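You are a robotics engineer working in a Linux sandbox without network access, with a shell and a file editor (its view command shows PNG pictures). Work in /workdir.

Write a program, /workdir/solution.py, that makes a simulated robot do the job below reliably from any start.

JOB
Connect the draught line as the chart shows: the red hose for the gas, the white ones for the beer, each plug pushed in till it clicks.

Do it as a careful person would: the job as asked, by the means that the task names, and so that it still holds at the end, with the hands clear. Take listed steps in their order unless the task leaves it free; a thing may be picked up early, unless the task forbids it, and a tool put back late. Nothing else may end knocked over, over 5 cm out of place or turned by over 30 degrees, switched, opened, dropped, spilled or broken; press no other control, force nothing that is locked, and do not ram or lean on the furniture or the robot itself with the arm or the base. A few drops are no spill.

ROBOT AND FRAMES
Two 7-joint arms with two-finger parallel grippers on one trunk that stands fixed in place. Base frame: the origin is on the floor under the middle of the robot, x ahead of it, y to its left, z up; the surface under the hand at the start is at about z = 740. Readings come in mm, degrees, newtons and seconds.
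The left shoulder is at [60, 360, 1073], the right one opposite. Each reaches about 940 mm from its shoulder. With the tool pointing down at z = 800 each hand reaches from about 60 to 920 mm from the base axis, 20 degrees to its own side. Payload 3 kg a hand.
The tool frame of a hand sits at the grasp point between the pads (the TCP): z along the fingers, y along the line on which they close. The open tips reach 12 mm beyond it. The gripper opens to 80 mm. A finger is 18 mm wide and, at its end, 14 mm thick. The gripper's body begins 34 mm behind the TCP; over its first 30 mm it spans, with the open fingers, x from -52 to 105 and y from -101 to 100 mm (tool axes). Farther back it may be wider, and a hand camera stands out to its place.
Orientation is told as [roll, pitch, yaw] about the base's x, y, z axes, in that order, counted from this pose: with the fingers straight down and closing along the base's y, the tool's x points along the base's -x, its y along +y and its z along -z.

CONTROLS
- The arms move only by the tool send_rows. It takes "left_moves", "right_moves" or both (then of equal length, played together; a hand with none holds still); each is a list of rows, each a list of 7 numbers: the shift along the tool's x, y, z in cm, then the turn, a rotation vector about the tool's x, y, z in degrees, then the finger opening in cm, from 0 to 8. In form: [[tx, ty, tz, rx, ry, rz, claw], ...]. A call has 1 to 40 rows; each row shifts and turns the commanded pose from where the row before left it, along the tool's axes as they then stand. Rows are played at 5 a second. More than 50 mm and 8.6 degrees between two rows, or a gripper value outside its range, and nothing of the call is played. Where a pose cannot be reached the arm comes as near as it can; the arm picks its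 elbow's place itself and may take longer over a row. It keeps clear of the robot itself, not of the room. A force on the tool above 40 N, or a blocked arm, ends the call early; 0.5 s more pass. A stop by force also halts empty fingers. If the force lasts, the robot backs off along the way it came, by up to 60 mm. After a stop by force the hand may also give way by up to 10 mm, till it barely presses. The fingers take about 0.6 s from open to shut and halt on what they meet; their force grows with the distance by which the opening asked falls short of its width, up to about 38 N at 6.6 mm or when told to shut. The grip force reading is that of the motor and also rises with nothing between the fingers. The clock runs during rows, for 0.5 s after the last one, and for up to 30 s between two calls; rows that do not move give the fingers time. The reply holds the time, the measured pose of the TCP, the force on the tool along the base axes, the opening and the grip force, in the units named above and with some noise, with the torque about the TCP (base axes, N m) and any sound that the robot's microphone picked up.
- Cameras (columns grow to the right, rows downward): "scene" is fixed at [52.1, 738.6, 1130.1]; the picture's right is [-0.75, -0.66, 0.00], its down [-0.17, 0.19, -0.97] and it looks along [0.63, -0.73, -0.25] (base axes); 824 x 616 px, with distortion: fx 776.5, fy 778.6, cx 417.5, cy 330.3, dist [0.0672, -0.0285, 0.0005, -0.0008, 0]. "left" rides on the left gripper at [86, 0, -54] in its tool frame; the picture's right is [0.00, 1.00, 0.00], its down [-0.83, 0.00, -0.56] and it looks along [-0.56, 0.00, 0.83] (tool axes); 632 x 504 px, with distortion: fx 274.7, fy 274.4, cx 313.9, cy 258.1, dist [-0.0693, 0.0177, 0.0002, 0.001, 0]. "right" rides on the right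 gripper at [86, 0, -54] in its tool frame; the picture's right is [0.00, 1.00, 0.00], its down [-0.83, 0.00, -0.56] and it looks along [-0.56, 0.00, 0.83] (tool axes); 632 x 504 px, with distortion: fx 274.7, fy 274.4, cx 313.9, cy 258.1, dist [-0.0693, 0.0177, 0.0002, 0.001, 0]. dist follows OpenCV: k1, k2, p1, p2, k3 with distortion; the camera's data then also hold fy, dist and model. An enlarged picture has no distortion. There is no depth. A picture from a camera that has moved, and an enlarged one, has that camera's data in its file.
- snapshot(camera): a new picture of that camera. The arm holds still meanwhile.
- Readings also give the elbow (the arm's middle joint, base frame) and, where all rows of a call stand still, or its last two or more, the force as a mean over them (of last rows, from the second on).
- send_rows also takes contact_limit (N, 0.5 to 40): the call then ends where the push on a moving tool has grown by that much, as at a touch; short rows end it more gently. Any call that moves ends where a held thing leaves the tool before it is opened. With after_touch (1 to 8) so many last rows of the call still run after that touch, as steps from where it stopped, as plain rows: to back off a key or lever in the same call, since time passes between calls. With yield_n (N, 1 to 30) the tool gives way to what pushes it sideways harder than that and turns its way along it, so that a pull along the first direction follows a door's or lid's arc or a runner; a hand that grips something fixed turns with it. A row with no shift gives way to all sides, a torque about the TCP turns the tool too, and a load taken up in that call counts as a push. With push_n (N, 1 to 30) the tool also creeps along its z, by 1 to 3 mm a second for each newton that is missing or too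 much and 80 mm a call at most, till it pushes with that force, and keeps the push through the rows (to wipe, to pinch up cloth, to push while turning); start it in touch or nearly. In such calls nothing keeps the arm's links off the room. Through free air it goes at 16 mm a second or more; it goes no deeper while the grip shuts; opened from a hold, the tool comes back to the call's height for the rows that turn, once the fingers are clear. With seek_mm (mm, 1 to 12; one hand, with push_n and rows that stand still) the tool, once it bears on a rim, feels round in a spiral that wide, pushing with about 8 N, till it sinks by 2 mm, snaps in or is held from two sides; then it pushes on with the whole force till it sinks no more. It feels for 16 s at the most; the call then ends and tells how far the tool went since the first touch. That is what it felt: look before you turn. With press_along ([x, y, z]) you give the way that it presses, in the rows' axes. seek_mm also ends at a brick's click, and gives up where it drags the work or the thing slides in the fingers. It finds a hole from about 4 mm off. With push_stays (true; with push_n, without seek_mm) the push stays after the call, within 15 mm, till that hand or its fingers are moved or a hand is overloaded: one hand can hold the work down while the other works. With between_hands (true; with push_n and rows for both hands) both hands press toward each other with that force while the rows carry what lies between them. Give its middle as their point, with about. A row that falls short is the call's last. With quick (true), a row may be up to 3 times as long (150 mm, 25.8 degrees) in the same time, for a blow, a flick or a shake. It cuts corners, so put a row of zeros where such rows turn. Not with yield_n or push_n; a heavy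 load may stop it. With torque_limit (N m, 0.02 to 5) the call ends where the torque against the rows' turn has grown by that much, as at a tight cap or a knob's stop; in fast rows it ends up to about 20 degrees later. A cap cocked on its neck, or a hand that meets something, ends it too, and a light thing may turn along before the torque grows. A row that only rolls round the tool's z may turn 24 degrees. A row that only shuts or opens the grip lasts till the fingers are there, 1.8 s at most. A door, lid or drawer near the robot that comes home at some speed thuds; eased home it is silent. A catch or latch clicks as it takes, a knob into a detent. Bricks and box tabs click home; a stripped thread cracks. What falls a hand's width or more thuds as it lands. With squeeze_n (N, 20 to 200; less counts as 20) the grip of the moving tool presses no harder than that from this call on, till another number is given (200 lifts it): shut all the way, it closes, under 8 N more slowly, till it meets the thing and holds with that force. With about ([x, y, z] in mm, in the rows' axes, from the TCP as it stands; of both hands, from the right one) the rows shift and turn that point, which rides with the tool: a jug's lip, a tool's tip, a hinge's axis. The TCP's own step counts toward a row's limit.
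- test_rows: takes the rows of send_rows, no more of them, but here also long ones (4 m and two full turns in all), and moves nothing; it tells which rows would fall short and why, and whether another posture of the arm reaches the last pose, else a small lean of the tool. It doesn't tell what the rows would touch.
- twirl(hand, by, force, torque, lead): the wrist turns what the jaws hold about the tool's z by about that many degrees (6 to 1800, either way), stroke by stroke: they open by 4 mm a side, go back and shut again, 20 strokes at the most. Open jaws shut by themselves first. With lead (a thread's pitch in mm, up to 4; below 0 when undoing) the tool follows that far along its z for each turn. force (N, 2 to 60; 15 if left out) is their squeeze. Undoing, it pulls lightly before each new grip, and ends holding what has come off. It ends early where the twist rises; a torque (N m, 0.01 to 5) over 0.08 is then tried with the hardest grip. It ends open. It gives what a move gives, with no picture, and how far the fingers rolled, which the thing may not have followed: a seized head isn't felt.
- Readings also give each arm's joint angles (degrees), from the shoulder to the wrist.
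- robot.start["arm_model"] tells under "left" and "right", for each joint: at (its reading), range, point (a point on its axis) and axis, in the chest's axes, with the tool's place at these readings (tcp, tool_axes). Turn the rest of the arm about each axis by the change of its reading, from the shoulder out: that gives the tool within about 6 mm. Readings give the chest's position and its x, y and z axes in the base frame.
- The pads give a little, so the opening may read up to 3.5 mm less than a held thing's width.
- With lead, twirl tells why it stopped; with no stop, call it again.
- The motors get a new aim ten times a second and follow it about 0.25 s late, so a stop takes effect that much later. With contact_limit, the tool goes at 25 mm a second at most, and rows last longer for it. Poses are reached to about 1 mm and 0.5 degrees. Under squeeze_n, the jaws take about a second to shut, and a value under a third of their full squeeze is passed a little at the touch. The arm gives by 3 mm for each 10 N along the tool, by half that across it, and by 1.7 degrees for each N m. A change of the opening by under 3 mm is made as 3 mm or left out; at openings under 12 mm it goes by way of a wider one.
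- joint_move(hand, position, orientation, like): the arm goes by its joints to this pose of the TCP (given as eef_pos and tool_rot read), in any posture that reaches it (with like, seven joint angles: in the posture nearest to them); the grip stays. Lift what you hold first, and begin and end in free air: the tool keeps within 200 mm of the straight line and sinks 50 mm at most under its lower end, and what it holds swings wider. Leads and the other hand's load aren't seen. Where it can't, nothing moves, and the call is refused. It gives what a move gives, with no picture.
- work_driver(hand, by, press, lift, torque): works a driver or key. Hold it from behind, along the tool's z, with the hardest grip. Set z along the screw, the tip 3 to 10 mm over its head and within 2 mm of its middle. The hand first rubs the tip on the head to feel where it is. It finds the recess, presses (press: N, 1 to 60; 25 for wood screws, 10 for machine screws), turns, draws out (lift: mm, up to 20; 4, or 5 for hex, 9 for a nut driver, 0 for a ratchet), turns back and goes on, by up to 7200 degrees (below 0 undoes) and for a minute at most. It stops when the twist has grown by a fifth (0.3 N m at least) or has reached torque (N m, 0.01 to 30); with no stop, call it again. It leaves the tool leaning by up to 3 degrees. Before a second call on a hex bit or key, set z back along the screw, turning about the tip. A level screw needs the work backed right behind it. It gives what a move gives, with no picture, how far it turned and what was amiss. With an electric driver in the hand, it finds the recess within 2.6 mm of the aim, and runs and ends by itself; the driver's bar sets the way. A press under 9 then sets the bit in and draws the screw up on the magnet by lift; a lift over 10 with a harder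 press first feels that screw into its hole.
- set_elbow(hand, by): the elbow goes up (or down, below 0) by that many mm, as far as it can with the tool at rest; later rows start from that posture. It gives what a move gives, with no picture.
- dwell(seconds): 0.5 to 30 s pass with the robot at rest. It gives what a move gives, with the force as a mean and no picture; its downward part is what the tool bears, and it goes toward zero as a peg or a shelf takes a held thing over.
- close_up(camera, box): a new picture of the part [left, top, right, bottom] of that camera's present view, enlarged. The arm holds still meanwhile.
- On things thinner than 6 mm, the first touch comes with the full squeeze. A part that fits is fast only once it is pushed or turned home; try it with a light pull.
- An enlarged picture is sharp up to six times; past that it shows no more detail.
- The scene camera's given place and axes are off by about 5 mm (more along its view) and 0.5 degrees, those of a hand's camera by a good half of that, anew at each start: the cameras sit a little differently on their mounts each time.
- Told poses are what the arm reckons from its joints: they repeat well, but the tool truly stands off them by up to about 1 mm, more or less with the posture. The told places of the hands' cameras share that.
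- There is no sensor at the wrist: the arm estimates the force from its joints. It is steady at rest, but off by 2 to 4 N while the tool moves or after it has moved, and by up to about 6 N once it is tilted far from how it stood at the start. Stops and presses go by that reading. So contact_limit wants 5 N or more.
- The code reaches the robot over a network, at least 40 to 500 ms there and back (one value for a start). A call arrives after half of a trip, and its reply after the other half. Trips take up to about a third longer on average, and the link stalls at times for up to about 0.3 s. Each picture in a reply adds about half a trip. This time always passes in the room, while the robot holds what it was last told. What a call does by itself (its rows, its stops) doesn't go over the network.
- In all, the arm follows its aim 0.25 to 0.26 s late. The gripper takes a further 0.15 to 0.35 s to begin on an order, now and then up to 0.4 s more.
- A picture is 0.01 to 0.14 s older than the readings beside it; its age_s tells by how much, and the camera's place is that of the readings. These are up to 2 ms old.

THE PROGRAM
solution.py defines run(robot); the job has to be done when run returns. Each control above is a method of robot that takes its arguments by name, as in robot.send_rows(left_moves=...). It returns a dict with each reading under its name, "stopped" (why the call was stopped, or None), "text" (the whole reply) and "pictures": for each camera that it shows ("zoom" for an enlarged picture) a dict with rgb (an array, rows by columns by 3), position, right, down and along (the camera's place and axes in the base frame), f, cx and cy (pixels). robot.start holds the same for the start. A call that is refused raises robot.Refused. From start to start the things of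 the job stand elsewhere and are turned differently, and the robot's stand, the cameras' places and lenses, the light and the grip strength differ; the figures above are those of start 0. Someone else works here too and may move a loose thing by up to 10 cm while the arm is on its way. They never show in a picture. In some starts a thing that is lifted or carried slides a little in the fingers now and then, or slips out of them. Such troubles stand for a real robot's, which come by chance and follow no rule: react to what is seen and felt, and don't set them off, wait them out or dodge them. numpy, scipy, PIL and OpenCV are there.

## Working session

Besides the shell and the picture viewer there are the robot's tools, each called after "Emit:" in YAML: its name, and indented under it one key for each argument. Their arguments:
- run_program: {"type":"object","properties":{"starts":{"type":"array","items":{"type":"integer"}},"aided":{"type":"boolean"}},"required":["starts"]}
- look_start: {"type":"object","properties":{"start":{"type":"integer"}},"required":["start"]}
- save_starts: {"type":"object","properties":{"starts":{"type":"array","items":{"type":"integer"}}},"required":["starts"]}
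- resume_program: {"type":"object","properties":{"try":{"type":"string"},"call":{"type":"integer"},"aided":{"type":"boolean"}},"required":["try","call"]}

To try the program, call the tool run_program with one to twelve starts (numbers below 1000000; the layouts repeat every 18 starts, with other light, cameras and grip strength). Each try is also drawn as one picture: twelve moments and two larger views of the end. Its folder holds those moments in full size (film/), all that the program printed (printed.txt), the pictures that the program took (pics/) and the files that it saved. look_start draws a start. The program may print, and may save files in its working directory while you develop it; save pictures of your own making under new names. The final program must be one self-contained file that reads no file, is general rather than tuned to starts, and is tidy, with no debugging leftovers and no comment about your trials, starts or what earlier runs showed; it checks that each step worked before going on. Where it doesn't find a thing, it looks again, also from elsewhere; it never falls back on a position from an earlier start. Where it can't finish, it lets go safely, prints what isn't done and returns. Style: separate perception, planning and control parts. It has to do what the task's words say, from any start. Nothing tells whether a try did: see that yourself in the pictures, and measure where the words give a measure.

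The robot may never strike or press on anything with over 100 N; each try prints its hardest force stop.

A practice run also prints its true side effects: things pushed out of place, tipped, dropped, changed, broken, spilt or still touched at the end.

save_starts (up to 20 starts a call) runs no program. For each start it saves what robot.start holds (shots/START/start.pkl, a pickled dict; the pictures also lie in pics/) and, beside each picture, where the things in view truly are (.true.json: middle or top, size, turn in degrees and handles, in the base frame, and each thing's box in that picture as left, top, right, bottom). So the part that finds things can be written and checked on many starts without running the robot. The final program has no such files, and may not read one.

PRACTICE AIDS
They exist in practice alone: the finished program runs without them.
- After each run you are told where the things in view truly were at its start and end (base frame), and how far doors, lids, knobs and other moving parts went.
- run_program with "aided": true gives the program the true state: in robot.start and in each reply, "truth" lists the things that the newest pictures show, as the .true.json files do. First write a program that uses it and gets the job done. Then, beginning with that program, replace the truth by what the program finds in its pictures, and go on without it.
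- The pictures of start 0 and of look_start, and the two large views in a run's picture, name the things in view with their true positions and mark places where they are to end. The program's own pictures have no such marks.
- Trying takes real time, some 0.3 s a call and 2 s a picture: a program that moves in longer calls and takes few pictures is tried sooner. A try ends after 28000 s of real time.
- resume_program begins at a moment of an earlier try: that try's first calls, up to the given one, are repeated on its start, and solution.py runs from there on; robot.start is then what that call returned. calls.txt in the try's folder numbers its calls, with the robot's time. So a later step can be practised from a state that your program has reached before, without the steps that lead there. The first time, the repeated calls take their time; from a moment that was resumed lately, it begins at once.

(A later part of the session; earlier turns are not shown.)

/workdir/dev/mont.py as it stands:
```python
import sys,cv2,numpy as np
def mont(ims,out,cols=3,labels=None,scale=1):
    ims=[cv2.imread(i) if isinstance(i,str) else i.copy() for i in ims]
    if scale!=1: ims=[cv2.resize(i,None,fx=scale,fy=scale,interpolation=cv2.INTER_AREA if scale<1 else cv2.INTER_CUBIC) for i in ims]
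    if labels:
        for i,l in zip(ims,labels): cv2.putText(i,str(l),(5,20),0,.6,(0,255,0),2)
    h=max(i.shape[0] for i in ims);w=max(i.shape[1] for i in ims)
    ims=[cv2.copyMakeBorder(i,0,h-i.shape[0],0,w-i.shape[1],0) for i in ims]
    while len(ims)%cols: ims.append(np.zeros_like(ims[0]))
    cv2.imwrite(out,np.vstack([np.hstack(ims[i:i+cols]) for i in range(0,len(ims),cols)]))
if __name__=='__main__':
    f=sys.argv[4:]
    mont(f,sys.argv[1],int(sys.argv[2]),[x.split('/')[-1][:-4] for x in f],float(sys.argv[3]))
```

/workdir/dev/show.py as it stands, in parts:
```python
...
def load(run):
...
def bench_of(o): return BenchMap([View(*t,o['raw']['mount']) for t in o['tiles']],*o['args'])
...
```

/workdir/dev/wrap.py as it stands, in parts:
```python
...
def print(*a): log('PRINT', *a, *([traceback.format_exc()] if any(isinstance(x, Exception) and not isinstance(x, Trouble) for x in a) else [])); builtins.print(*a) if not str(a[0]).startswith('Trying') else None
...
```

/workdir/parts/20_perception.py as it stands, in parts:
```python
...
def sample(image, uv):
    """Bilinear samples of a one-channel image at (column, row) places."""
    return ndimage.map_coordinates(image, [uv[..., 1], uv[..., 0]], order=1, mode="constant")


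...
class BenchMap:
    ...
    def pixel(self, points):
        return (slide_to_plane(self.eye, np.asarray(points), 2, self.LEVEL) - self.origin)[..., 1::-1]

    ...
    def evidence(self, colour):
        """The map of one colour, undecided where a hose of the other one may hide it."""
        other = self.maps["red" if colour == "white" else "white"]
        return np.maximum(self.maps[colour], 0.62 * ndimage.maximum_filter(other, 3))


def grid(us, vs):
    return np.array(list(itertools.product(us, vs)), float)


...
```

```bash
cd /workdir && sed -n 460,905p parts/30_planning.py
```

```text
        return roll_for(self.scene, port) is not None and all(
            roll_for(after, other) is not None or roll_for(self.scene, other) is None
            for other in COLOUR_OF if other not in after.taken)

    def covered(self, chains):
        """Whether (0 to 1) what lies on the hose now would still lie on it."""
        return ramp(self.to_upper(BALL_SHARES @ chains).min(axis=-1), 20, 8)

    # Where to take hold

    def room_cost(self, starts, tilt, opening, own, spare=0.0):
        """Cost of setting the open hand down at (x, y, yaw); `own` are balls of the hose itself.

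        For a place that is only foreseen, `spare` asks for more room, and nothing is barred yet.
        """
        places, axes = floor_poses(starts, tilt)
        fingers = (finger_box(opening),)
        price, slope = (BLOCKED, 0.05) if spare else (BARRED, 0.8)
        return (shortfall(self.scene.firm_gap(places, axes), 10 + spare, 3, price)
                + shortfall(gap_to_balls(fingers, places, axes, self.fixed), 8, 1, price)
                + shortfall(gap_to_balls(fingers, places, axes, self.others), 5 + spare, 0, slope=slope)
                + shortfall(gap_to_balls(fingers, places, axes, own), 4 + spare / 2, 0, slope=slope)
                + 0.6 * ramp(gap_to_balls((CAMERA_BOX,), places, axes, self.others), 3, -5)
                + shortfall(self.scene.inside(places), 10, -5))

    def pinned_cost(self, link):
        """Cost of lifting the hose at a link where its other half lies across it."""
        end = self.hose.ends[link > len(LINKS) / 2]
        if not (end and end.pinned and self.crossed):
            return 0.0
        return 4.5 if self.seated and link in PLUG_LINKS else 2.0

    def reach_cost(self, side, starts, tilt):
        arm = self.arms[side]
        across = ramp(arm.sign * starts[..., 1], 120, 320)
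        return strain_cost(arm.strain(*floor_poses(starts, tilt), starts[..., 2])) + across

    def plug_options(self, chains, link, port, second, spare=0.0):
        """(side, start poses, costs) of taking the plug at `link` of each chain to `port`.

        The hose is to run from socket to socket without a loop: for the first plug it has to bend
        toward the other socket, and the `second` has to turn the way that makes it do so.
        """
        tilt, back = plug_hold(port)
        yaws = link_yaws(from_tip(chains, link))
        bend = yaws[:, -1] - yaws[:, 0]
        wanted_bend = np.copysign(180.0, self.scene.sockets[MATE_OF[port]][1] - self.scene.sockets[port][1])
        poses = plug_poses(chains, link, back)
        axis = poses[:, None] + np.arange(-25, 36, 12)[:, None] * heading(poses[:, 2:])
        cost = (self.room_cost(poses, tilt, PLUG_OPENING, chain_balls(chains, link), spare)
                + ramp(self.to_lying(axis).min(axis=1), 12 + spare / 2, 6)
                + 2 * BLOCKED * (bend * wanted_bend < 0) * (not second))
        at_socket = socket_pose(self.scene.sockets[port], port, 0.0, HOME)
        for side, arm in self.arms.items():
            starts = np.c_[poses[:, :2], arm.within_range(poses[:, 2])]
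            looped = second and np.abs(starts[:, 2] - (bend - wanted_bend)) > 180
            yield side, starts, (cost + BLOCKED * looped + self.reach_cost(side, starts, tilt)
                                 + strain_cost(arm.strain(*at_socket, 0.0)))

    def insert_grips(self):
        for link, port in itertools.product(self.loose, self.ports):
            if self.hose.ends[link > 0]:
                tilt, back = plug_hold(port)
                for side, starts, costs in self.plug_options(self.chain[None], link, port, bool(self.seated)):
                    yield Grip(INSERT, side, starts[0], PLUG_OPENING, costs[0] + self.pinned_cost(link), tilt, link,
                               back, port, roll_for(self.scene, port))

    def grips_at(self, kind, link, pose, opening, cost, tilt=0.0, back=0.0):
        cost += self.pinned_cost(link) + self.room_cost(pose[None], tilt, opening, chain_balls(self.chain, link))[0]
        for side, arm in self.arms.items():
            start = np.r_[pose[:2], arm.within_range(pose[2])]
            yield Grip(kind, side, start, opening, cost + self.reach_cost(side, start, tilt), tilt, link, back)

    def plug_grips(self, kind, cost=0.0):
        """Grips on the body of a plug, or on its stem, which takes less room."""
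        ways = [(0, 25.0, 6.0, PLUG_OPENING, 0.12)]
        for flip in (0, 180):
            ways += [(flip, 0.0, 0.0, PLUG_OPENING, 0.0), (flip, 0.0, 5.0 - PLUG_TIP, STEM_OPENING, 0.6)]
        for link, (flip, tilt, back, opening, extra) in itertools.product(self.loose, ways):
            if self.hose.ends[link > 0]:
                pose = plug_poses(self.chain, link, back) + [0, 0, flip]
                yield from self.grips_at(kind, link, pose, opening, cost + extra, tilt, back)

    def stretch_grips(self):
        """Grips on straight stretches that lie on the bench; the pads would flick a bend straight."""
        yaws = link_yaws(self.chain)
        for link, flip in itertools.product(range(1, len(LINKS) - 1), (0, 180)):
            bend = np.abs(np.diff(yaws[link - 1:link + 2])).sum()
            if bend < 38 and all(abs(STATIONS[link] - STATIONS[max(seat, 1)]) > DROOP for seat in self.seated):
                pose = np.r_[self.chain[link:link + 2].mean(axis=0), yaws[link] + flip]
                yield from self.grips_at(PULL, link, pose, HOSE_OPENING, 0.3 + 1.5 * ramp(bend, 22, 38))

    def rake_grips(self):
        """Places for the fingers just behind a stretch that is too near the appliances to grip."""
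        near = self.chain[self.chain[:, 0] > self.scene.face_x - 135]
        starts = np.reshape([[x + gap, y, 0.0] for x, y in near for gap in (17, 22, 27)], (-1, 3))
        for tilt, opening in itertools.product((0.0, 14.0, 28.0), RAKE_OPENINGS) if len(near) else ():
            room = 0.3 + tilt / 100 + self.room_cost(starts, tilt, opening, chain_balls(self.chain))
            for side in self.arms:
                for start, cost in zip(starts, room + self.reach_cost(side, starts, tilt)):
                    yield Grip(RAKE, side, start, opening, cost, tilt)

    # What the hose does

    def simulate(self, grips, places, yaws, springiness):
        """Play moves of one kind on the model: the path, then the push into the socket or the letting go.

        Returns the chain after each step, how fully its nodes lie on the bench then, and by how much
        the hose is too short for each move.
        """
        kind, ending = grips[0].kind, np.arange(1, 6)[:, None] / 5
        starts = np.array([grip.start for grip in grips])
        places = np.concatenate([places, places[:, -1:] + ending * X * (RUN_UP + HOME) * (kind == INSERT)], axis=1)
        places = np.swapaxes(places, 0, 1)[:, :, None]
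        yaws = np.pad(yaws, ((0, 0), (0, len(ending))), "edge").T[..., None]
        pinned = np.zeros((len(places), len(grips), len(STATIONS)), bool)
        targets = np.tile(self.chain, pinned.shape[:2] + (1, 1))
        walls = np.maximum([self.scene.face_x - 4, self.scene.area[2] - 3], targets)
        lying = np.ones(pinned.shape)
        offsets = self.chain - starts[:, None, :2]
        engaged = np.s_[:] if kind == INSERT else np.s_[:-len(ending)]
        if kind == RAKE:
            half = np.array([[grip.opening / 2 + FINGER_THICKNESS] for grip in grips])
            raked = (offsets[..., 0] < 0) & (np.abs(offsets[..., 1]) < half)
            walls[engaged, ..., 0] = np.where(raked, places[..., 0] - FINGER_HALF_WIDTH - 5, walls[..., 0])[engaged]
        else:
            links = np.array([[grip.link] for grip in grips])
            pinned[engaged] = np.abs(np.arange(len(STATIONS)) - links - 0.5) < 1
            ahead = (offsets * heading(starts[:, 2:])[..., :2]).sum(axis=2)
            targets = np.where(pinned[..., None], (places + ahead[..., None] * heading(yaws))[..., :2], targets)
            from_hand = np.maximum(STATIONS[links] - STATIONS, STATIONS - STATIONS[links + 1])
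            lying[engaged] = ramp(from_hand / LIFT[kind] ** 0.3, 40, 60)
        for link in self.seated:
            pinned[..., link:link + 2] = True
            lying *= ramp(np.abs(STATIONS - STATIONS[max(link, 1)]), 150, 300)
        history = slide(self.chain, (lying + 0.01) * FRICTION, pinned, targets, walls, STIFFNESS * springiness)
        return history, lying, (np.linalg.norm(history - targets, axis=3) * pinned)[4:].max(axis=(0, 2))

    def peril(self, chains):
        """Cost of the hose's lying near an edge or near the things at the side."""
        left, inside = self.scene.area[2], self.scene.inside(chains)
        return (edge_cost(inside[..., self.plug_nodes].min(axis=-1)) + np.maximum(-inside, 0).sum(axis=-1) / 150
                + 0.7 * ramp(chains[..., self.plug_nodes, 1].max(axis=-1), left - 40, left - 5)
                + 0.3 * ramp(chains[..., 1].max(axis=-1), left - 20, left - 3))

    def shove_cost(self, history, lying):
        """Cost of running into other hoses; a loose one is shoved along, maybe toward an edge."""
        steps, firmness = np.diff(history, axis=0), np.where(self.plug_nodes, 1.0, 0.6)
        touching = (self.to_lying(history[1:]) < 12) & (lying > 0.3)
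        hooking = (self.to_fixed(history[1:]) < 14) * lying * self.plug_nodes
        per_mm = touching * np.where(self.plug_nodes, 0.006, 0.0003) + 0.025 * hooking
        cost = (np.linalg.norm(steps, axis=3) * per_mm).sum(axis=(0, 2))
        for other, distance in self.movable.items():
            gaps = distance(history)
            meets = (gaps[1:] < np.minimum(gaps[:-1], 12)) & (lying > 0.3) & (self.plug_nodes | (gaps[0].min() > 8))
            ways = np.take_along_axis(steps, meets.argmax(axis=0)[None, ..., None], axis=0)[0]
            ways /= np.linalg.norm(ways, axis=2, keepdims=True) + 1e-6
            pushes = (steps * ways).sum(axis=3) * np.logical_or.accumulate(meets) * lying * firmness
            shoves = ways * pushes.cumsum(axis=0).max(axis=0)[..., None]
            shove = shoves[np.arange(len(shoves)), np.linalg.norm(shoves, axis=2).argmax(axis=1)]
            ends = np.array([end.centre[:2] for end in other.ends if end])
            before, after = (edge_cost(self.scene.inside(ends + by).min(axis=-1) - 20) for by in (0, shove[:, None]))
            cost += np.linalg.norm(shove, axis=1) / 120 + np.maximum(after - before, 0)
        return cost

    def tangle_cost(self, grips, history, lying):
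        """Cost of a plug's running into the other half of its own hose, which the model lets it pass."""
        cost = 0.0
        for link in self.loose:
            far = np.abs(BALL_STATIONS - STATIONS[link]) > STATIONS[-1] / 2
            middles = plug_poses(history, link)[..., None, :2]
            gaps = np.linalg.norm(BALL_SHARES[far] @ history - middles, axis=3) - BALL_RADII[far]
            down = np.minimum(lying[..., link:link + 2].max(axis=2, keepdims=True), lying @ BALL_SHARES[far].T) > 0.3
            down |= np.array([[self.pinned_cost(grip.link) > 0] for grip in grips if grip.kind != RAKE] or False)
            nearer = min(gaps[0].min(), PLUG_RADIUS) - np.where(down, gaps[1:], np.inf).min(axis=(0, 2))
            cost = np.maximum(cost, ramp(nearer, 2, 7))
        return cost * (2.5 * BLOCKED if self.crossed else 1.0)

    def dragged(self, grips, places, yaws, springiness):
        """The chains that moves along the bench leave, and the cost of what the hose does on the way."""
        history, lying, too_short = self.simulate(grips, places, yaws, springiness)
        history = np.r_[np.broadcast_to(self.chain, history[:1].shape), history]
        peril, bends = self.peril(history), np.abs(np.diff(link_yaws(history[::4])))
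        cost = (peril.max(axis=0) - peril[0] + self.shove_cost(history, lying) + 2 * BLOCKED * ramp(too_short, 2, 6)
                + BLOCKED * ramp(bends.max(axis=(0, 2)), 55, 100) ** 2
                + 2.0 * self.covered(self.chain) * ramp(self.to_upper(places).min(axis=1), 25, 8))
        cost += 3 * BLOCKED * len(self.linked) + self.tangle_cost(grips, history, lying)
        if grips[0].kind == PULL:       # a hose that is wound round the fingers would be lifted with them
            at_hand = np.abs(np.arange(len(LINKS) - 1) + 0.5 - [[grip.link] for grip in grips]) < 2
            cost += 1.5 * ramp((bends[STEPS // 4] * at_hand).sum(axis=1), 80, 140)
        return history[-1], cost

    def hoisted(self, grips, goals, springiness):
        """The chains that hoisting leaves, and the cost of their landing on something."""
        turn = np.diff(link_yaws(self.chain)).sum()
        turns = np.sign([-turn if grip.link else turn for grip in grips]) * (157 - 28 * np.log(springiness))
        yaws = goals[:, 2] + [plug_poses(self.chain, grip.link)[2] - grip.start[2] for grip in grips]
        tips = goals[:, :2] + np.array([[PLUG_TIP + grip.back] for grip in grips]) * heading(yaws)[:, :2]
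        chains = laid_down(tips, yaws, turns)
        balls = BALL_SHARES @ chains
        touch_down = (BALL_STATIONS < 60) | (BALL_STATIONS > STATIONS[-1] - 110)
        walls = np.minimum(self.scene.face_x - balls[..., 0], self.scene.area[2] - balls[..., 1]).min(axis=1)
        cost = (BLOCKED * ramp(self.to_lying(balls[:, touch_down]).min(axis=1), 26, 8) + shortfall(walls, 40, 15)
                + 2.0 * ramp(self.to_hanging(balls).min(axis=1), 25, 5) + BLOCKED * ramp(np.abs(yaws), 110, 140))
        return np.where([[[grip.link > 0]] for grip in grips], chains[:, ::-1], chains), cost

    def hand_cost(self, grips, places, axes, yaws):
        """Cost of the hand's own way: its length, its room and the strain on the arm."""
        kind = grips[0].kind
        cost = (np.linalg.norm(np.diff(places, axis=1), axis=2) / 1500 + np.abs(np.diff(yaws)) / 800).sum(axis=1)
        for side, arm in self.arms.items():
            rows = [k for k, grip in enumerate(grips) if grip.side == side]
            cost[rows] += 0.5 * strain_cost(arm.strain(places[rows], axes[rows], yaws[rows]).max(axis=1))
        places, axes, yaws = places[:, 1::2], axes[:, 1::2], yaws[:, 1::2]
        gaps = self.scene.firm_gap(places, axes)
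        cost += 0.5 * ramp(gaps, 20, 4).mean(axis=1) + BARRED * (gaps.min(axis=1) < 3)
        if kind == INSERT:
            tips = places[..., 0] + np.array([[PLUG_TIP + grip.back] for grip in grips]) * heading(yaws)[..., 0]
            return cost + 2.0 * ramp(tips[:, 3:].max(axis=1), self.scene.face_x - RUN_UP + 3, self.scene.face_x - 15)
        fingers = (finger_box(max(grip.opening for grip in grips)),)
        cost += shortfall(gap_to_balls(fingers, places, axes, self.fixed).min(axis=1), 8, -2, BARRED)
        if kind == RAKE:
            return cost + 0.6 * ramp(gap_to_balls((CAMERA_BOX,), places, axes, self.others).min(axis=1), 3, -5)
        ends, tilts = np.c_[places[:, -1, :2], yaws[:, -1]], np.array([grip.tilt for grip in grips])
        return cost + self.room_cost(ends, tilts, PLUG_OPENING, np.zeros((0, 4)))

    # How it can go on

    def plug_cost(self, chains, link, port, second):
        """Least cost of taking up a plug from where the model puts it, which is only roughly right."""
        return np.min([costs for _, _, costs in self.plug_options(chains, link, port, second, spare=20.0)], axis=0)

    def hoist_cost(self, chains):
        return BLOCKED * self.covered(chains) + np.min(
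            [self.room_cost(plug_poses(chains, link), 0.0, PLUG_OPENING, chain_balls(chains, link), spare=30.0)
             for link in self.loose], axis=0)

    def second_cost(self, grips, chains):
        """Cost of getting at the other plug once the first is in."""
        cost = np.zeros(len(grips))
        for link, port in {(grip.link, grip.port) for grip in grips}:
            rows = [k for k, grip in enumerate(grips) if (grip.link, grip.port) == (link, port)]
            best = self.plug_cost(chains[rows], PLUG_LINKS[link == 0], MATE_OF[port], True)
            to_face = self.scene.face_x - chains[rows, 0 if link else -1, 0]
            cost[rows] = np.minimum(best, 2.2 + 0.2 * best) + 2.0 * ramp(to_face, 60, 10)
        return cost

    def goal_cost(self, chains):
        """Cost of plugging in a hose that is left like that."""
        if self.seated:
            return self.plug_cost(chains, *self.loose, *self.ports, True)
        costs = []
        for link, port in itertools.product(self.loose, self.ports):
            poses, socket = plug_poses(chains, link), self.scene.sockets[port]
            toward_mate = np.sign(self.scene.sockets[MATE_OF[port]][1] - socket[1])
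            later = self.plug_cost(chains, PLUG_LINKS[link == 0], MATE_OF[port], True)
            off = poses - [socket[0] - 130, socket[1] + 50 * toward_mate, 0.0]
            costs.append(self.plug_cost(chains, link, port, False) + 0.3 * np.minimum(later, BLOCKED)
                         + np.linalg.norm(off / [150, 150, 100], axis=1))
        return np.min(costs, axis=0) + 0.3 * self.overlap(chains)

    def overlap(self, chains):
        """Cost of leaving the hose on a loose one."""
        near = [ramp(distance(BALL_SHARES @ chains), 22, 6) for distance in self.movable.values()]
        return sum(0.8 * n.max(axis=1) + 0.03 * n.sum(axis=1) for n in near)

    def outlook(self, grips, chains):
        """Cost of going on from where each move leaves the hose."""
        kind = grips[0].kind
        if kind == INSERT and self.seated:
            return 0.0
        cost = self.peril(chains) * (1.0 if kind == HOIST else 0.5) + 2 * BLOCKED * ramp(self_gap(chains), 24, 4)
        if kind == INSERT:
            return cost + self.second_cost(grips, chains) + self.covered(self.chain) * self.covered(chains)
        if kind == HOIST:
            return cost + self.goal_cost(chains)
        direct = self.goal_cost(chains) + self.covered(chains)
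        return cost + (direct if self.seated else np.minimum(direct, 1.5 + self.hoist_cost(chains)))

    # The search

    def judge(self, trials, springiness):
        """The cost of each (grip, controls) and the chain that it leaves."""
        grips, controls = [grip for grip, _ in trials], np.array([controls for _, controls in trials])
        kind = grips[0].kind
        places, axes, yaws = path_poses(grips, controls)
        if kind == HOIST:
            chains, cost = self.hoisted(grips, controls[:, 3], springiness)
        else:
            chains, cost = self.dragged(grips, places, yaws, springiness)
        idle = 2.0 * ramp(np.linalg.norm(chains - self.chain, axis=2).max(axis=1), 40, 10)
        return (cost + idle + [grip.cost for grip in grips] + self.hand_cost(grips, places, axes, yaws)
                + self.outlook(grips, chains)), chains

    def cheapest(self, trials, count):
        return [trials[k] for k in np.argsort(self.judge(trials, 1.0)[0])[:count]]

    def varied(self, grip, controls, amount):
        spread = np.array([30, 0, 0] if grip.kind == RAKE else [60, 70, 35])
        if grip.kind == INSERT:
            return controls + amount * self.random.normal(0, np.outer([0, 1, 1, 0], spread))
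        onward = np.outer(np.linspace(0, 1, 4), self.random.normal(0, spread))
        bulge = self.random.normal(0, np.outer([0, 0.3, 0.3, 0], spread) * (grip.kind != RAKE))
        return controls + amount * (onward + bulge)

    def first_guess(self, grip):
        if grip.kind == HOIST:
            front, right, left = self.scene.area
            goal = self.random.uniform([front + 30, right + 50, -110], [self.scene.face_x - 70, left - 70, 110])
            controls = np.linspace(grip.start, goal + Z * (grip.start[2] - plug_poses(self.chain, grip.link)[2]), 4)
            controls[1:3, 0] = self.scene.face_x - 170
            return controls
        if grip.kind == INSERT:
            goal = np.r_[socket_pose(self.scene.sockets[grip.port], grip.port, grip.roll, -RUN_UP)[0][:2], 0.0]
            controls = np.linspace(grip.start, goal, 4) - np.outer([0, 30, 30, 0], X)
        else:
            controls = np.linspace(grip.start, grip.start - (60 if grip.kind == RAKE else 20) * X, 4)
        return self.varied(grip, controls, self.random.uniform(0.3, 1.3))

    def reachable(self, grip, controls):
        poses = [(*floor_poses(grip.start, grip.tilt), grip.start[2]), *zip(*path_of(grip, controls, 2))]
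        if grip.kind == INSERT:
            poses.append((*socket_pose(self.scene.sockets[grip.port], grip.port, grip.roll, HOME + 6), 0.0))
        else:
            poses.append((*floor_poses(controls[3], grip.tilt), controls[3, 2]))
        return all(self.arms[grip.side].posture(*pose)[1] < 2 for pose in poses)

    def failure_cost(self, grip):
        """Cost of trying again where grips have failed, the more so in the very same way."""
        here = [old for old in self.failed if np.linalg.norm(old.start[:2] - grip.start[:2]) < 10]
        alike = [old for old in here if old.side == grip.side and abs(old.start[2] - grip.start[2]) < 15]
        return 0.4 * len(here) ** 2 + 0.5 * len(alike) ** 2

    def search(self, grips, draws, amounts):
        """Moves with the grips, best first: random curves, then variations of the best by `amounts`."""
        grips = [replace(grip, cost=grip.cost + self.failure_cost(grip)) for grip in grips if grip.cost < 2 * BLOCKED]
        if not grips:
            return []
        chance = np.exp(-2.0 * np.array([grip.cost for grip in grips]))
        drawn = [grips[k] for k in self.random.choice(len(grips), draws, p=chance / chance.sum())]
        trials = [(grip, self.first_guess(grip)) for grip in drawn]
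        best = self.cheapest(trials, draws // 12)
        for amount in amounts:
            trials = [(grip, self.varied(grip, controls, amount)) for grip, controls in best for _ in range(6)]
            best = self.cheapest(best + trials, len(best))
        costs, chains = self.judge(best * 3, np.repeat([1.0, 0.6, 1.6], len(best)))
        costs = costs.reshape(3, -1).mean(axis=0)
        return [Move(self.hose, *best[k], costs[k], chains[k]) for k in np.argsort(costs) if costs[k] < BARRED]

    def first_reachable(self, moves, count):
        return list(itertools.islice((move for move in moves if self.reachable(move.grip, move.controls)), count))

    def insertions(self):
        return self.first_reachable(self.search(self.insert_grips(), 48 if self.seated else 120, (0.4, 0.2)), 1)

    def shifts(self):
        """The best hoists, and unless those are easy, pulls and rakes."""
        moves = []
        if not self.seated:
            caught = self.hose.beneath or None in self.hose.ends or self.scene.inside(self.chain).min() < -40
            cost = sum(0.3 * times if other in self.linked else BLOCKED + 0.7 * times
                       for other, times in self.hose.beneath.items())
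            grips = [replace(grip, arch=ARCH * bool(caught)) for grip in self.plug_grips(HOIST, cost)]
            moves = self.first_reachable(self.search(grips, 720, (0.4, 0.25, 0.15)), 3)
        if not moves or moves[0].grip.cost > 1.0:
            grips = itertools.chain(self.plug_grips(PULL), self.stretch_grips())
            others = self.search(grips, 240, (0.45, 0.25)) + self.search(self.rake_grips(), 96, (0.5,))
            moves += self.first_reachable(sorted(others, key=lambda move: move.cost), 3)
        return moves

    def sequel_cost(self, move):
        """Cost of the best insertion after a shift, or of hoisting the hose first."""
        later = copy.copy(self)
        later.chain = move.outcome
        if move.grip.kind == HOIST:
            later.to_upper = plan_view()
        costs = [sequel.cost for sequel in later.search(later.insert_grips(), 36, (0.3,))] + [2 * BLOCKED + 1]
        if move.grip.kind != HOIST and not self.seated:
            costs.append(2.5 + self.hoist_cost(move.outcome[None])[0])
        return min(costs)


class Clearer(Planner):
    """Searches for the best move that takes a loose hose off the others and out of the way of `line`."""

    def goal_cost(self, chains):
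        return 0.5 * fencing(self.scene, self.line, chains) + 2.0 * self.overlap(chains) + self.hoist_cost(chains)


def open_tasks(scene):
    """(hose, line, delay) for each way of going on.

    A begun hose comes first. The lines cross, and plugs lie freest if they are laid from the right.
    """
    def middle(line):
        return np.mean([scene.sockets[port][1] for port in line])

    for colour in ("red", "white"):
        lines = sorted((tuple(line) for c, *line in CHART if c == colour), key=middle)
        fresh = [line for line in lines if not set(line) & set(scene.taken)]
        for hose in (hose for hose in scene.hoses if hose.colour == colour):
            if not hose.ports:
                yield from ((hose, line, 6.0 + 3.5 * k) for k, line in enumerate(fresh))
            elif len(hose.ports) == 1 and MATE_OF[hose.ports[0]] not in scene.taken:
                yield hose, next(line for line in lines if hose.ports[0] in line), 0.0


def choose_move(scene, arms, failed, spent, random):
    """The best next move: with a hose whose turn it is, or with one that is in the way of that.

    `spent` counts the moves toward each line since the last click: they make a risky insertion,
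    or another line, more welcome.
    """
    def hindrances(hose, line):
        """The cost of going on with each other loose hose where it is."""
        return {other: fencing(scene, line, chain_of(other)) + 2 * BLOCKED * (other in hose.beneath)
                for other in scene.hoses if other is not hose and not other.ports}

    def least_cost(task):
        hose, line, delay = task
        return delay + 0.6 * spent[line] + 1.0 + sum(min(cost, 4.0) for cost in hindrances(hose, line).values())

    def offers(hose, line):
        """(cost, move) of the ways to get on with a hose."""
        planner, hindering = Planner(scene, hose, line, arms, failed, random), hindrances(hose, line)
        if not planner.ports:
            return []
        shift_cost = 0.2 + 0.4 * spent[line]
        unsure = hose.ports and hose.colour == "white" and hose.certainty < 6 - spent[line]
        found = [] if unsure else [(move.cost, move) for move in planner.insertions()]
        if not found or found[0][0] > 1.2 + shift_cost:
            found += [(move.cost + shift_cost + planner.sequel_cost(move), move) for move in planner.shifts()]
        for other, cost in hindering.items():
            if cost > 4.0:
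                found += [(move.cost + shift_cost + 3.5 - cost, move)
                          for move in Clearer(scene, other, line, arms, failed, random).shifts()]
        return [(cost + sum(hindering.values()), move) for cost, move in found]

    best = None
    for hose, line, delay in sorted(open_tasks(scene), key=least_cost):
        if best and best.cost < least_cost((hose, line, delay)) + 0.5:
            break
        for cost, move in offers(hose, line):
            move = replace(move, cost=cost + delay + 0.6 * spent[line], line=line)
            best = move if best is None or move.cost < best.cost else best
    return best
```

```bash
cd /workdir && cp -r parts old/parts_v9 && cat dev/plan.py dev/wrap.py dev/build.sh dev/show3.py dev/ed.py dev/mkres.py; ls runs | tail -30
```

```text
# re-perceive and re-plan recorded scenes:  plan.py run:k run:k ...
__name__='x';exec(open('/workdir/dev/show.py').read())
def perceive(o,prev=None):
    b=bench_of(o);s=o['scene'];seated=[seated_end(p,s.sockets[p]) for p in s.taken];H=[]
    for colour in("red","white"):
        ends=[e for e in seated if COLOUR_OF[e.port]==colour]+find_plugs(b,colour,seated)
        H+=trace_hoses(b,colour,ends,s.area,prev.hoses if prev else [])
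    note_crossings(b,H);return b,Scene(s.sockets,s.area,H,s.taken,find_strays(b,H,s.area))
def replan(a,seed=0):
    run,k=a.split(':');k=int(k);st,O=load('runs/'+run);arms={s:Arm(st,s) for s in('left','right')}
    b,sc=perceive(O[k],O[k-1]['scene'] if k else None);t=time.time()
    m=choose_move(sc,arms,[],Counter(),np.random.default_rng(seed))
    print(a,'beneath',[[sc.hoses.index(u) for u in h.beneath.elements()] for h in sc.hoses],'strays',len(sc.strays),m and (m.grip.kind,sc.hoses.index(m.hose),m.grip.tilt,m.grip.opening,round(m.cost,1)),'%.0fs'%(time.time()-t))
    im=draw(b,sc.hoses,[e for h in sc.hoses for e in h.ends if e],sc.area)
    for u in b.pixel(sc.strays).astype(int).tolist() if len(sc.strays) else (): cv2.circle(im,u,2,(0,128,255),-1)
    if m: im[:60]=0;draw_move(b,im,m);im[40:70]=im[5:35]
    cv2.putText(im,a,(560,62),0,.6,(0,255,255),2);return im[40:]
if sys.argv[0].endswith('plan.py'):
    ims=[replan(a) for a in sys.argv[1:]];n=len(ims);mont(ims,'view/m.png',2 if n<=4 else 3,scale=1 if n<=4 else .7)
def breakdown(P,m):
    g=m.grip;G=[g];pl,ax,yw=path_poses([g],m.controls[None])
    ch,c=P.hoisted(G,m.controls[None,3],1.0) if g.kind==HOIST else P.dragged(G,pl,yw,1.0)
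    d=dict(grip=g.cost,hand=P.hand_cost(G,pl,ax,yw)[0],hose=c[0],peril=P.peril(ch)[0],outlook=np.ravel(P.outlook(G,ch))[0])
    if g.kind!=INSERT and type(P) is Planner: d['sequel']=P.sequel_cost(m)
    return '%s %s L%s %.1f: '%(g.kind,g.port or '',g.link,m.cost)+' '.join('%s %.1f'%kv for kv in d.items())
def explain(a):
    run,k=a.split(':');k=int(k);st,O=load('runs/'+run);arms={s:Arm(st,s) for s in('left','right')}
    b,sc=perceive(O[k],O[k-1]['scene'] if k else None);print(a)
    for h,line,delay in open_tasks(sc):
        f=[float('%.1f'%fencing(sc,line,chain_of(o))) for o in sc.hoses if o is not h and not o.ports]
        print(' hose',sc.hoses.index(h),line,delay,'fence',f)
        if sum(f)+delay>16: continue
        P=Planner(sc,h,line,arms,[],np.random.default_rng(0))
        for m in P.insertions()+P.shifts()[::3]: print('    ',breakdown(P,m))


# ===== dev wrapper =====
import pickle, time, traceback, builtins
np.set_printoptions(precision=1, suppress=True, linewidth=200)
LOG = open('log.txt', 'w'); REC = []
def log(*a): LOG.write(' '.join(map(str, a)) + '\n'); LOG.flush()
def print(*a): log('PRINT', *a, *([traceback.format_exc()] if any(isinstance(x, Exception) and not isinstance(x, Trouble) for x in a) else [])); builtins.print(*a) if not str(a[0]).startswith('Trying') else None
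_note = Hand.note
def note(self, r):
    _note(self, r)
    extra = [l for l in r['text'].split('\n') if not l.startswith(('t:', 'left_', 'right_', 'chest', 'left joints', 'right joints'))]
    log('  ', r.get('t'), self.side[0], self.position, r[self.side + '_tool_rot'], 'F', r[self.side + '_force'], 'w', self.width, 'J', [int(a) for a in r[self.side + '_joint angles']], *extra)
Hand.note = note
_BM = BenchMap.__init__
def bm(self, tiles, *a):
    _BM(self, tiles, *a); REC.append(('bench', [(t.picture, t.tool_position, t.tool_axes) for t in tiles], a))
BenchMap.__init__ = bm
_survey = Job.survey
def survey(self, **k):
    _survey(self, **k); s = self.scene
    REC.append(('scene', dict(sockets=s.sockets, area=s.area, taken=s.taken, mount=self.hand.mount, plugged=list(self.entered), strays=s.strays, beneath=[[s.hoses.index(u) for u in h.beneath.elements()] for h in s.hoses], hoses=[(h.colour, [e and vars(e) for e in h.ends], h.points, h.certainty) for h in s.hoses])))
    log('SCENE', s.taken, [(h.colour[0], h.ports, int(arc_lengths(h.points)[-1]), int(h.certainty), h.ends[1] is not None, [s.hoses.index(u) for u in h.beneath.elements()]) for h in s.hoses], 'strays', len(s.strays))
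Job.survey = survey
_co = Job.carry_out
def co(self, m):
    g = m.grip; rec = dict(hose=[h is m.hose for h in self.scene.hoses].index(True), grip=vars(g), controls=m.controls, cost=m.cost, outcome=m.outcome, ok=False)
    REC.append(('move', rec)); log('MOVE', g.kind, m.hose.colour, g.side, g.port, 'link', g.link, g.start, 'cost %.2f %.2f' % (m.cost, g.cost), m.controls[3])
    _co(self, m); rec['ok'] = True
Job.carry_out = co
_fp = fit_plug
def fit_plug(views, colour, guess, search):
    p, q = _fp(views, colour, guess, search); REC.append(('fit', [(v.picture, v.tool_position, v.tool_axes) for v in views], colour, vars(guess), vars(p), q)); log('   FIT', p.centre, round(p.yaw, 1), 'pitch %.1f' % p.pitch, 'from', guess.centre, round(guess.yaw, 1), 'q %.2f' % q); return p, q
_fs = find_stretch
def find_stretch(view, colour, place, yaw):
    r = _fs(view, colour, place, yaw); log('   STRETCH', place, r); REC.append(('stretch', (view.picture, view.tool_position, view.tool_axes), colour, place, yaw)); return r
_ir = Hand.in_reach
def ir(self, *p):
    r = _ir(self, *p); log('   TEST', len(p), r); return r
Hand.in_reach = ir
MOST_MOVES = 40
_ph = Job.press_home
def ph(self, port):
    log('PRESS', port); REC.append(('press', port)); _ph(self, port)
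Job.press_home = ph
_run = run
def run(robot):
    t0 = time.process_time()
    try: _run(robot)
    except Exception: log(traceback.format_exc()); builtins.print(traceback.format_exc()[-600:])
    pickle.dump(dict(start={k: v for k, v in robot.start.items() if k != 'pictures'}, rec=REC), open('rec.pkl', 'wb'))
    builtins.print(''.join(dict(insert='I',pull='p',hoist='h',rake='r')[r[1]['grip']['kind']] + ('' if r[1]['ok'] else '!') for r in REC if r[0] == 'move'), 'presses', sum(r[0] == 'press' for r in REC), 'cpu', int(time.process_time() - t0))
cd /workdir; cat parts/*.py > solution.py; for f in "$@"; do cat dev/$f.py >> solution.py; done; python3 -c "import ast;ast.parse(open('solution.py').read())"
# montage over runs: show3.py run:k ...
__name__='x';exec(open('/workdir/dev/show.py').read())
ims=[]
for a in sys.argv[1:]:
  run,ks=a.split(':');st,O=load('runs/'+run)
  for k in range(int(ks.split('-')[0]),min(int(ks.split('-')[-1])+1,len(O))):
    o=O[k];b=bench_of(o);s=o['scene'];im=draw(b,s.hoses,[e for h in s.hoses for e in h.ends if e],s.area).copy()
    for u in b.pixel(s.strays).astype(int).tolist() if len(s.strays) else (): cv2.circle(im,u,2,(0,128,255),-1)
    if o['move']: im[:60]=0;draw_move(b,im,o['move']);im[60:90]=im[5:35]
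    cv2.putText(im,'%s:%d %s %s'%(run[9:],k,'' if o.get('ok',True) else 'FAIL',''.join('%d<%d '%(i,s.hoses.index(u)) for i,h in enumerate(s.hoses) for u in h.beneath)),(400,84),0,.7,(0,255,255),2)
    ims.append(im[60:425,30:])
n=len(ims);mont(ims,'view/m.png',2 if n<=4 else 3,scale=1 if n<=4 else .66)
def sub(f,a,b,n=1):
    f={'H':'parts/00_head.py','Q':'parts/20_perception.py','P':'parts/30_planning.py','C':'parts/40_control.py','J':'parts/50_job.py'}.get(f,f)
    s=open(f).read();assert s.count(a)>=1,(f,a);assert n==0 or s.count(a)==n,(s.count(a),a);open(f,'w').write(s.replace(a,b))
# mkres.py run:k ...  -> dev/res.py with the state of those moments; prints the call numbers
import sys,re,pickle,numpy as np
S={}
for a in sys.argv[1:]:
    run,k=a.split(':');L=open('runs/%s/log.txt'%run).read().split('\n');t=0;n=0;side=[];last='r'
    for l in L:
        m=re.match(r'\s+([\d.]+) ([lr]) \[',l)
        if m:
            last=m[2]
            if n<=int(k):t=float(m[1])
        if l.startswith('SCENE'): n+=1;side.append(dict(l='left',r='right')[last])
    C=[l.split() for l in open('runs/%s/calls.txt'%run) if l[0].isdigit()]
    print(a,[c for c in C if float(c[1])<=t+0.05][-1][0])
    sc=[r[1] for r in pickle.load(open('runs/%s/rec.pkl'%run,'rb'))['rec'] if r[0]=='scene']
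    by={s:c for s,c in zip(side,sc)}
    for s,o in(('left','right'),('right','left')): by.setdefault(s,by.get(o))
    S[t]=dict(area=[float(v) for v in sc[0]['area']],entered=list(sc[int(k)]['taken']),sockets={s:{p:v.tolist() for p,v in c['sockets'].items()} for s,c in by.items()},mount={s:c['mount'].tolist() for s,c in by.items()})
open('dev/res.py','w').write('''
STATES = %r
_init = Job.__init__
def init(self, robot):
    st = dict(robot.start); st['pictures'] = {s: robot.snapshot(camera=s)['pictures'][s] for s in ('left', 'right')}
    robot.start = st
    _init(self, robot); self.state = STATES[min(STATES, key=lambda t: abs(t - st['t']))]
    self.entered = set(self.state['entered'])
Job.__init__ = init
def fs(self):
    self.sockets = {s: {p: np.array(v) for p, v in d.items()} for s, d in self.state['sockets'].items()}
    for s, h in self.hands.items(): h.mount = np.array(self.state['mount'][s])
    self.scene = Scene(self.sockets['right'], tuple(self.state['area']), [], (), np.zeros((0, 3)))
Job.find_sockets = fs
'''%S)
030_start900016
031_start900004
031_start900029
031_start900047
031_start900065
032_start900004
032_start900029
032_start900047
032_start900065
033_start100
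033_start101
033_start90
033_start91
033_start92
033_start93
033_start94
033_start95
033_start96
033_start97
033_start98
033_start99
034_start101
035_start101
036_start98
037_start101
038_start101
039_start101
040_start98
041_start99
042_start98
```

```bash
cd /workdir && export OMP_NUM_THREADS=1 && sh dev/build.sh && cat dev/show.py && python3 dev/plan.py 040_start98:4 040_start98:8 040_start98:9 039_start101:2
```

```text
exec(open('/workdir/dev/lib.py').read())
def load(run):
    D=pickle.load(open(run+'/rec.pkl','rb'));out=[]
    for r in D['rec']:
        if r[0]=='bench': out.append(dict(tiles=r[1],args=r[2],move=None))
        if r[0]=='scene':
            s=r[1];o=out[-1];o['raw']=s
            o['scene']=Scene(s['sockets'],s['area'],[Hose(c,tuple(e and End(**e) for e in E),p,ce) for c,E,p,ce in s['hoses']],s['taken'],s.get('strays',np.zeros((0,3))))
            for h,b in zip(o['scene'].hoses,s.get('beneath',())): h.beneath=Counter(o['scene'].hoses[i] for i in b)
        if r[0]=='move' and 'kind' in r[1]['grip']:
            m=r[1];o=out[-1];o['move']=Move(o['scene'].hoses[m['hose']],Grip(**m['grip']),m['controls'],m['cost'],m['outcome']);o['ok']=m['ok']
    return D['start'],[o for o in out if 'scene' in o]
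def bench_of(o): return BenchMap([View(*t,o['raw']['mount']) for t in o['tiles']],*o['args'])
if __name__=='__main__':
    st,O=load(sys.argv[1]);ims=[]
    a,z=(int(sys.argv[2]),int(sys.argv[3])) if len(sys.argv)>2 else (0,99)
    for k,o in list(enumerate(O))[a:z]:
        b=bench_of(o);s=o['scene'];im=draw(b,s.hoses,[e for h in s.hoses for e in h.ends if e],s.area)
        im=im.copy()
        if o['move']:
            im[:60]=0;draw_move(b,im,o['move']);im[40:70]=im[5:35]
        cv2.putText(im,'%d %s'%(k,'' if o.get('ok',True) else 'FAILED'),(640,62),0,.7,(0,255,255),2)
        ims.append(im[40:])
    n=len(ims);mont(ims,'view/m.png',2 if n<=6 else 3,scale=1 if n<=6 else .8)
040_start98:4 beneath [[], [2, 3], [3], []] strays 141 ('insert', 1, 25.0, 25.0, np.float64(8.5)) 3s
040_start98:8 beneath [[], [2], [3], [1]] strays 26 ('insert', 1, 25.0, 25.0, np.float64(3.0)) 4s
040_start98:9 beneath [[], [2], [3], [1]] strays 25 ('pull', 1, 0.0, 20.0, np.float64(4.2)) 3s
039_start101:2 beneath [[], [2, 3], [4], [2], []] strays 162 ('rake', 3, 28.0, 15.0, np.float64(16.5)) 5s
```

View /workdir/view/m.png

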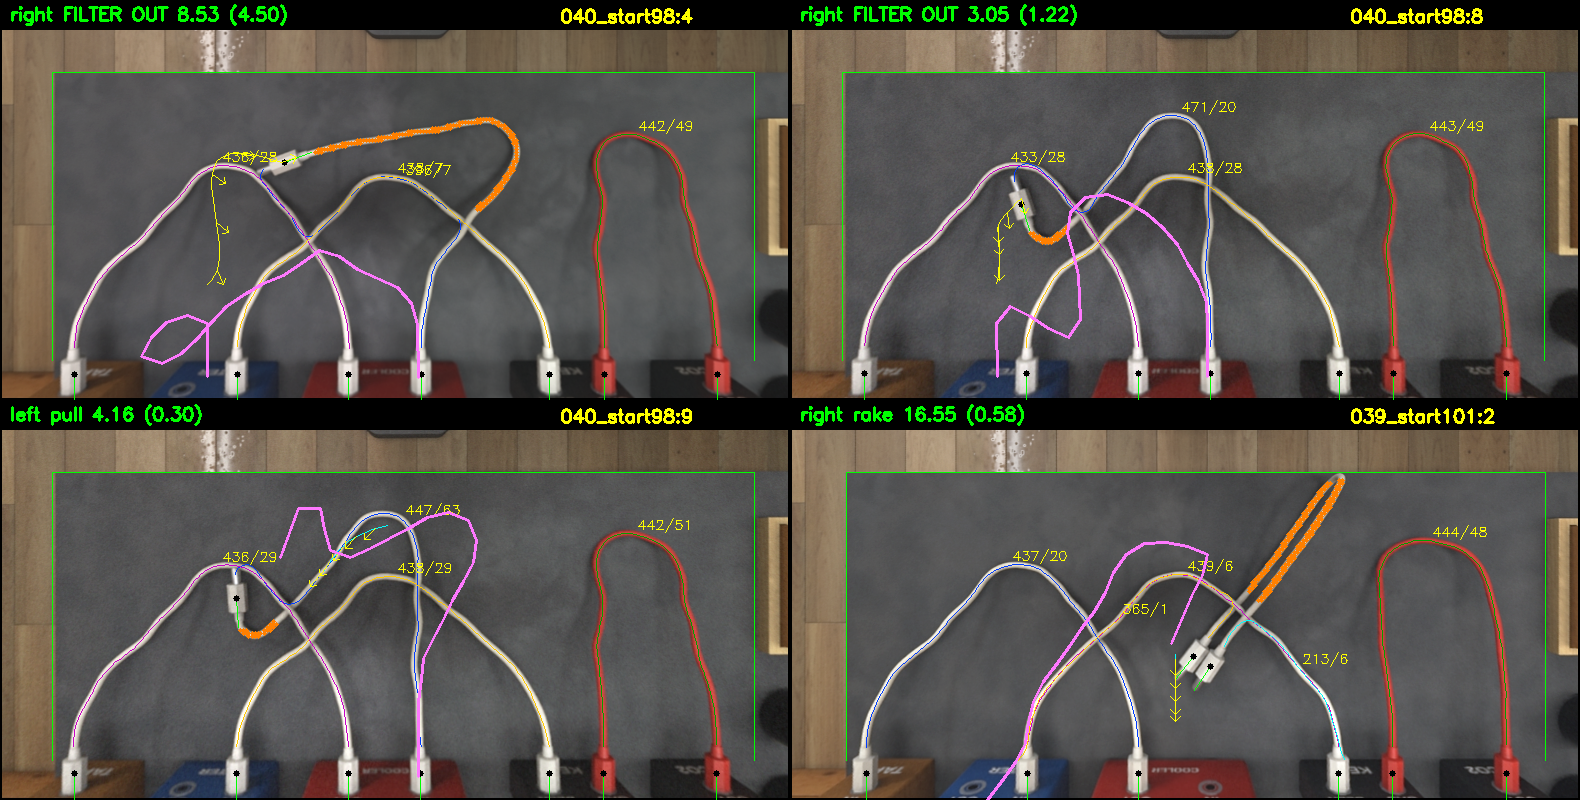

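```bash
cd /workdir && export OMP_NUM_THREADS=1 && cat dev/lib.py | head -60 && cat > dev/t28.py <<'E'
# forward / reversed scores of plugs
__name__='x';exec(open('/workdir/dev/show.py').read())
import glob
body = grid(range(-10, 11, 4), range(-6, 7, 3))
behind, ahead = grid((-19, -23, -27, -31, -35, -39), (0,)), grid((35, 38, 41), (0,))
def feat(b,colour,e):
    own,shown=b.maps[colour],b.evidence(colour);out=[]
    for yaw in (e.yaw,e.yaw+180):
        a=np.radians(yaw);turn=np.array([[np.sin(a), np.cos(a)], [np.cos(a), -np.sin(a)]]);c=b.pixel(e.centre)
        out.append(0.15*sample(shown,c+behind@turn).mean()-0.1*sample(own,c+ahead@turn).mean())
    a=np.radians(e.yaw);turn=np.array([[np.sin(a), np.cos(a)], [np.cos(a), -np.sin(a)]])
    col=grid((16,18,20,22),(-3,-1.5,0,1.5,3))
    br=[sample(b.image[...,0],c+s*col@turn).mean() for s in(-1,1)]
    return out[0]-out[1],br[0]/br[1]
D=[]
for run in sorted(glob.glob('runs/033_*')+glob.glob('runs/04[01]_*')+glob.glob('runs/029_*')):
    try: st,O=load(run)
    except Exception as e: continue
    for k,o in enumerate(O):
        b=bench_of(o)
        for h in o['scene'].hoses:
            for e in h.ends:
                if e and not e.port:
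                    d,r=feat(b,h.colour,e);D.append((d,r,h.colour,run[5:],k))
for c in('red','white'):
    a=np.array([d[:2] for d in D if d[2]==c]);print(c,len(a),np.percentile(a,[0,1,3,10,50,90],axis=0).T.round(2))
for d in sorted(D)[:30]: print('%.2f %.2f'%d[:2],*d[2:])
print()
for d in sorted(D,key=lambda d:d[1])[:15]: print('%.2f %.2f'%d[:2],*d[2:])
E
time python3 dev/t28.py
```

```text
import glob,pickle,sys,time,json,os
sys.path.insert(0,'/workdir/dev')
for _f in sorted(glob.glob('/workdir/parts/*.py')): exec(compile(open(_f).read(),_f,'exec'))
from mont import mont
np.set_printoptions(precision=1,suppress=True,linewidth=200)
SH={0:(0,0),1:(-50,-50),2:(0,50),3:(50,50),4:(0,-50),5:(100,100),6:(-50,50),7:(50,100),8:(50,-50),9:(100,0),10:(100,50),11:(100,-50),12:(50,50),13:(100,-50),14:(100,100),15:(100,50),16:(100,0),17:(-50,0)}
def draw(b,hoses,ends=(),area=None):
    im=np.clip(b.image[:,:,::-1]*85,0,255).astype(np.uint8).copy()
    cols=[(0,160,0),(255,60,0),(200,0,200),(0,200,255),(255,255,0),(0,100,255),(100,100,255)]
    for h,c in zip(hoses,cols):
        cv2.polylines(im,[np.int32(b.pixel(h.points).round())],False,c,1)
        u=b.pixel(h.points[len(h.points)//2]).astype(int)
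        cv2.putText(im,'%d/%d'%(arc_lengths(h.points)[-1],h.certainty),(int(u[0])+4,int(u[1])-4),0,.45,(0,255,255))
    for e in ends:
        a,t=b.pixel([e.centre,e.centre+PLUG_TIP*heading(e.yaw)]).round().astype(int).tolist()
        cv2.line(im,a,t,(0,255,0),1);cv2.circle(im,a,3,(0,0,0) if e.doubt<.3 else (0,0,255),-1)
    if area:
        f,r,l=area;p=b.pixel([[b.face_x,r,745],[f,r,745],[f,l,745],[b.face_x,l,745]]);cv2.polylines(im,[np.int32(p)],False,(0,255,0))
    return im
def draw_move(b,im,m):
    px=lambda P:np.int32(b.pixel(np.c_[P[:,:2],np.full(len(P),745.)]).round())
    g=m.grip;pl,ax,yw=path_of(g,m.controls,STEPS)
    cv2.polylines(im,[px(np.r_[[g.start[:2]],pl[:,:2]])],False,(0,255,255) if g.port else (255,255,0),1)
    for p,y in list(zip(pl,yw))[3::7]+[(np.r_[g.start[:2],0],g.start[2])]:
        q=px(np.array([p,p+16*heading(y)]));cv2.arrowedLine(im,q[0].tolist(),q[1].tolist(),(0,255,255),1,tipLength=.4)
    cv2.polylines(im,[px(m.outcome)],False,(255,120,255),2)
    cv2.putText(im,'%s %s %.2f (%.2f)'%(g.side,g.port or g.kind,m.cost,g.cost),(10,25),0,.6,(0,255,0),2)
    return im
red 285 [[0.  0.1 0.2 0.2 0.2 0.2]
 [0.5 0.8 0.9 0.9 1.1 1.2]]
white 1450 [[-0.1  0.   0.1  0.1  0.2  0.2]
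 [ 0.4  0.9  1.   1.1  1.3  1.5]]
-0.11 0.83 white 033_start100 5
-0.09 0.83 white 040_start98 4
-0.06 1.10 white 033_start101 15
-0.06 1.07 white 040_start98 7
-0.06 0.82 white 029_start76 3
-0.05 0.45 white 033_start92 11
-0.04 1.09 white 040_start98 6
-0.04 0.68 white 033_start98 18
-0.04 0.71 white 033_start98 20
0.00 0.45 red 029_start82 19
0.00 0.49 white 029_start82 19
0.00 0.52 red 029_start82 19
0.01 1.22 white 033_start101 12
0.02 1.02 white 029_start83 6
0.03 1.13 white 033_start98 14
0.03 1.15 white 029_start85 14
0.03 1.11 white 033_start99 3
0.04 1.10 white 033_start97 9
0.04 1.10 white 029_start85 3
0.04 1.57 white 029_start86 10
0.04 0.44 white 033_start100 6
0.05 0.96 white 040_start98 5
0.05 1.31 white 033_start101 15
0.05 0.91 white 040_start98 8
0.05 1.27 white 029_start82 6
0.05 0.71 white 029_start88 15
0.06 1.09 white 029_start81 3
0.06 1.39 white 033_start91 1
0.06 1.28 white 029_start77 1
0.06 1.06 white 040_start98 9

0.08 0.43 white 033_start100 5
0.04 0.44 white 033_start100 6
-0.05 0.45 white 033_start92 11
0.00 0.45 red 029_start82 19
0.00 0.49 white 029_start82 19
0.00 0.52 red 029_start82 19
0.19 0.58 white 029_start82 19
-0.04 0.68 white 033_start98 18
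-0.04 0.71 white 033_start98 20
0.05 0.71 white 029_start88 15
0.19 0.80 red 029_start75 0
-0.06 0.82 white 029_start76 3
-0.09 0.83 white 040_start98 4
-0.11 0.83 white 033_start100 5
0.20 0.84 red 029_start83 6/workdir/dev/t28.py:14: RuntimeWarning: divide by zero encountered in scalar divide
  return out[0]-out[1],br[0]/br[1]

real	1m26.447s
user	1m14.317s
sys	0m3.730s
```

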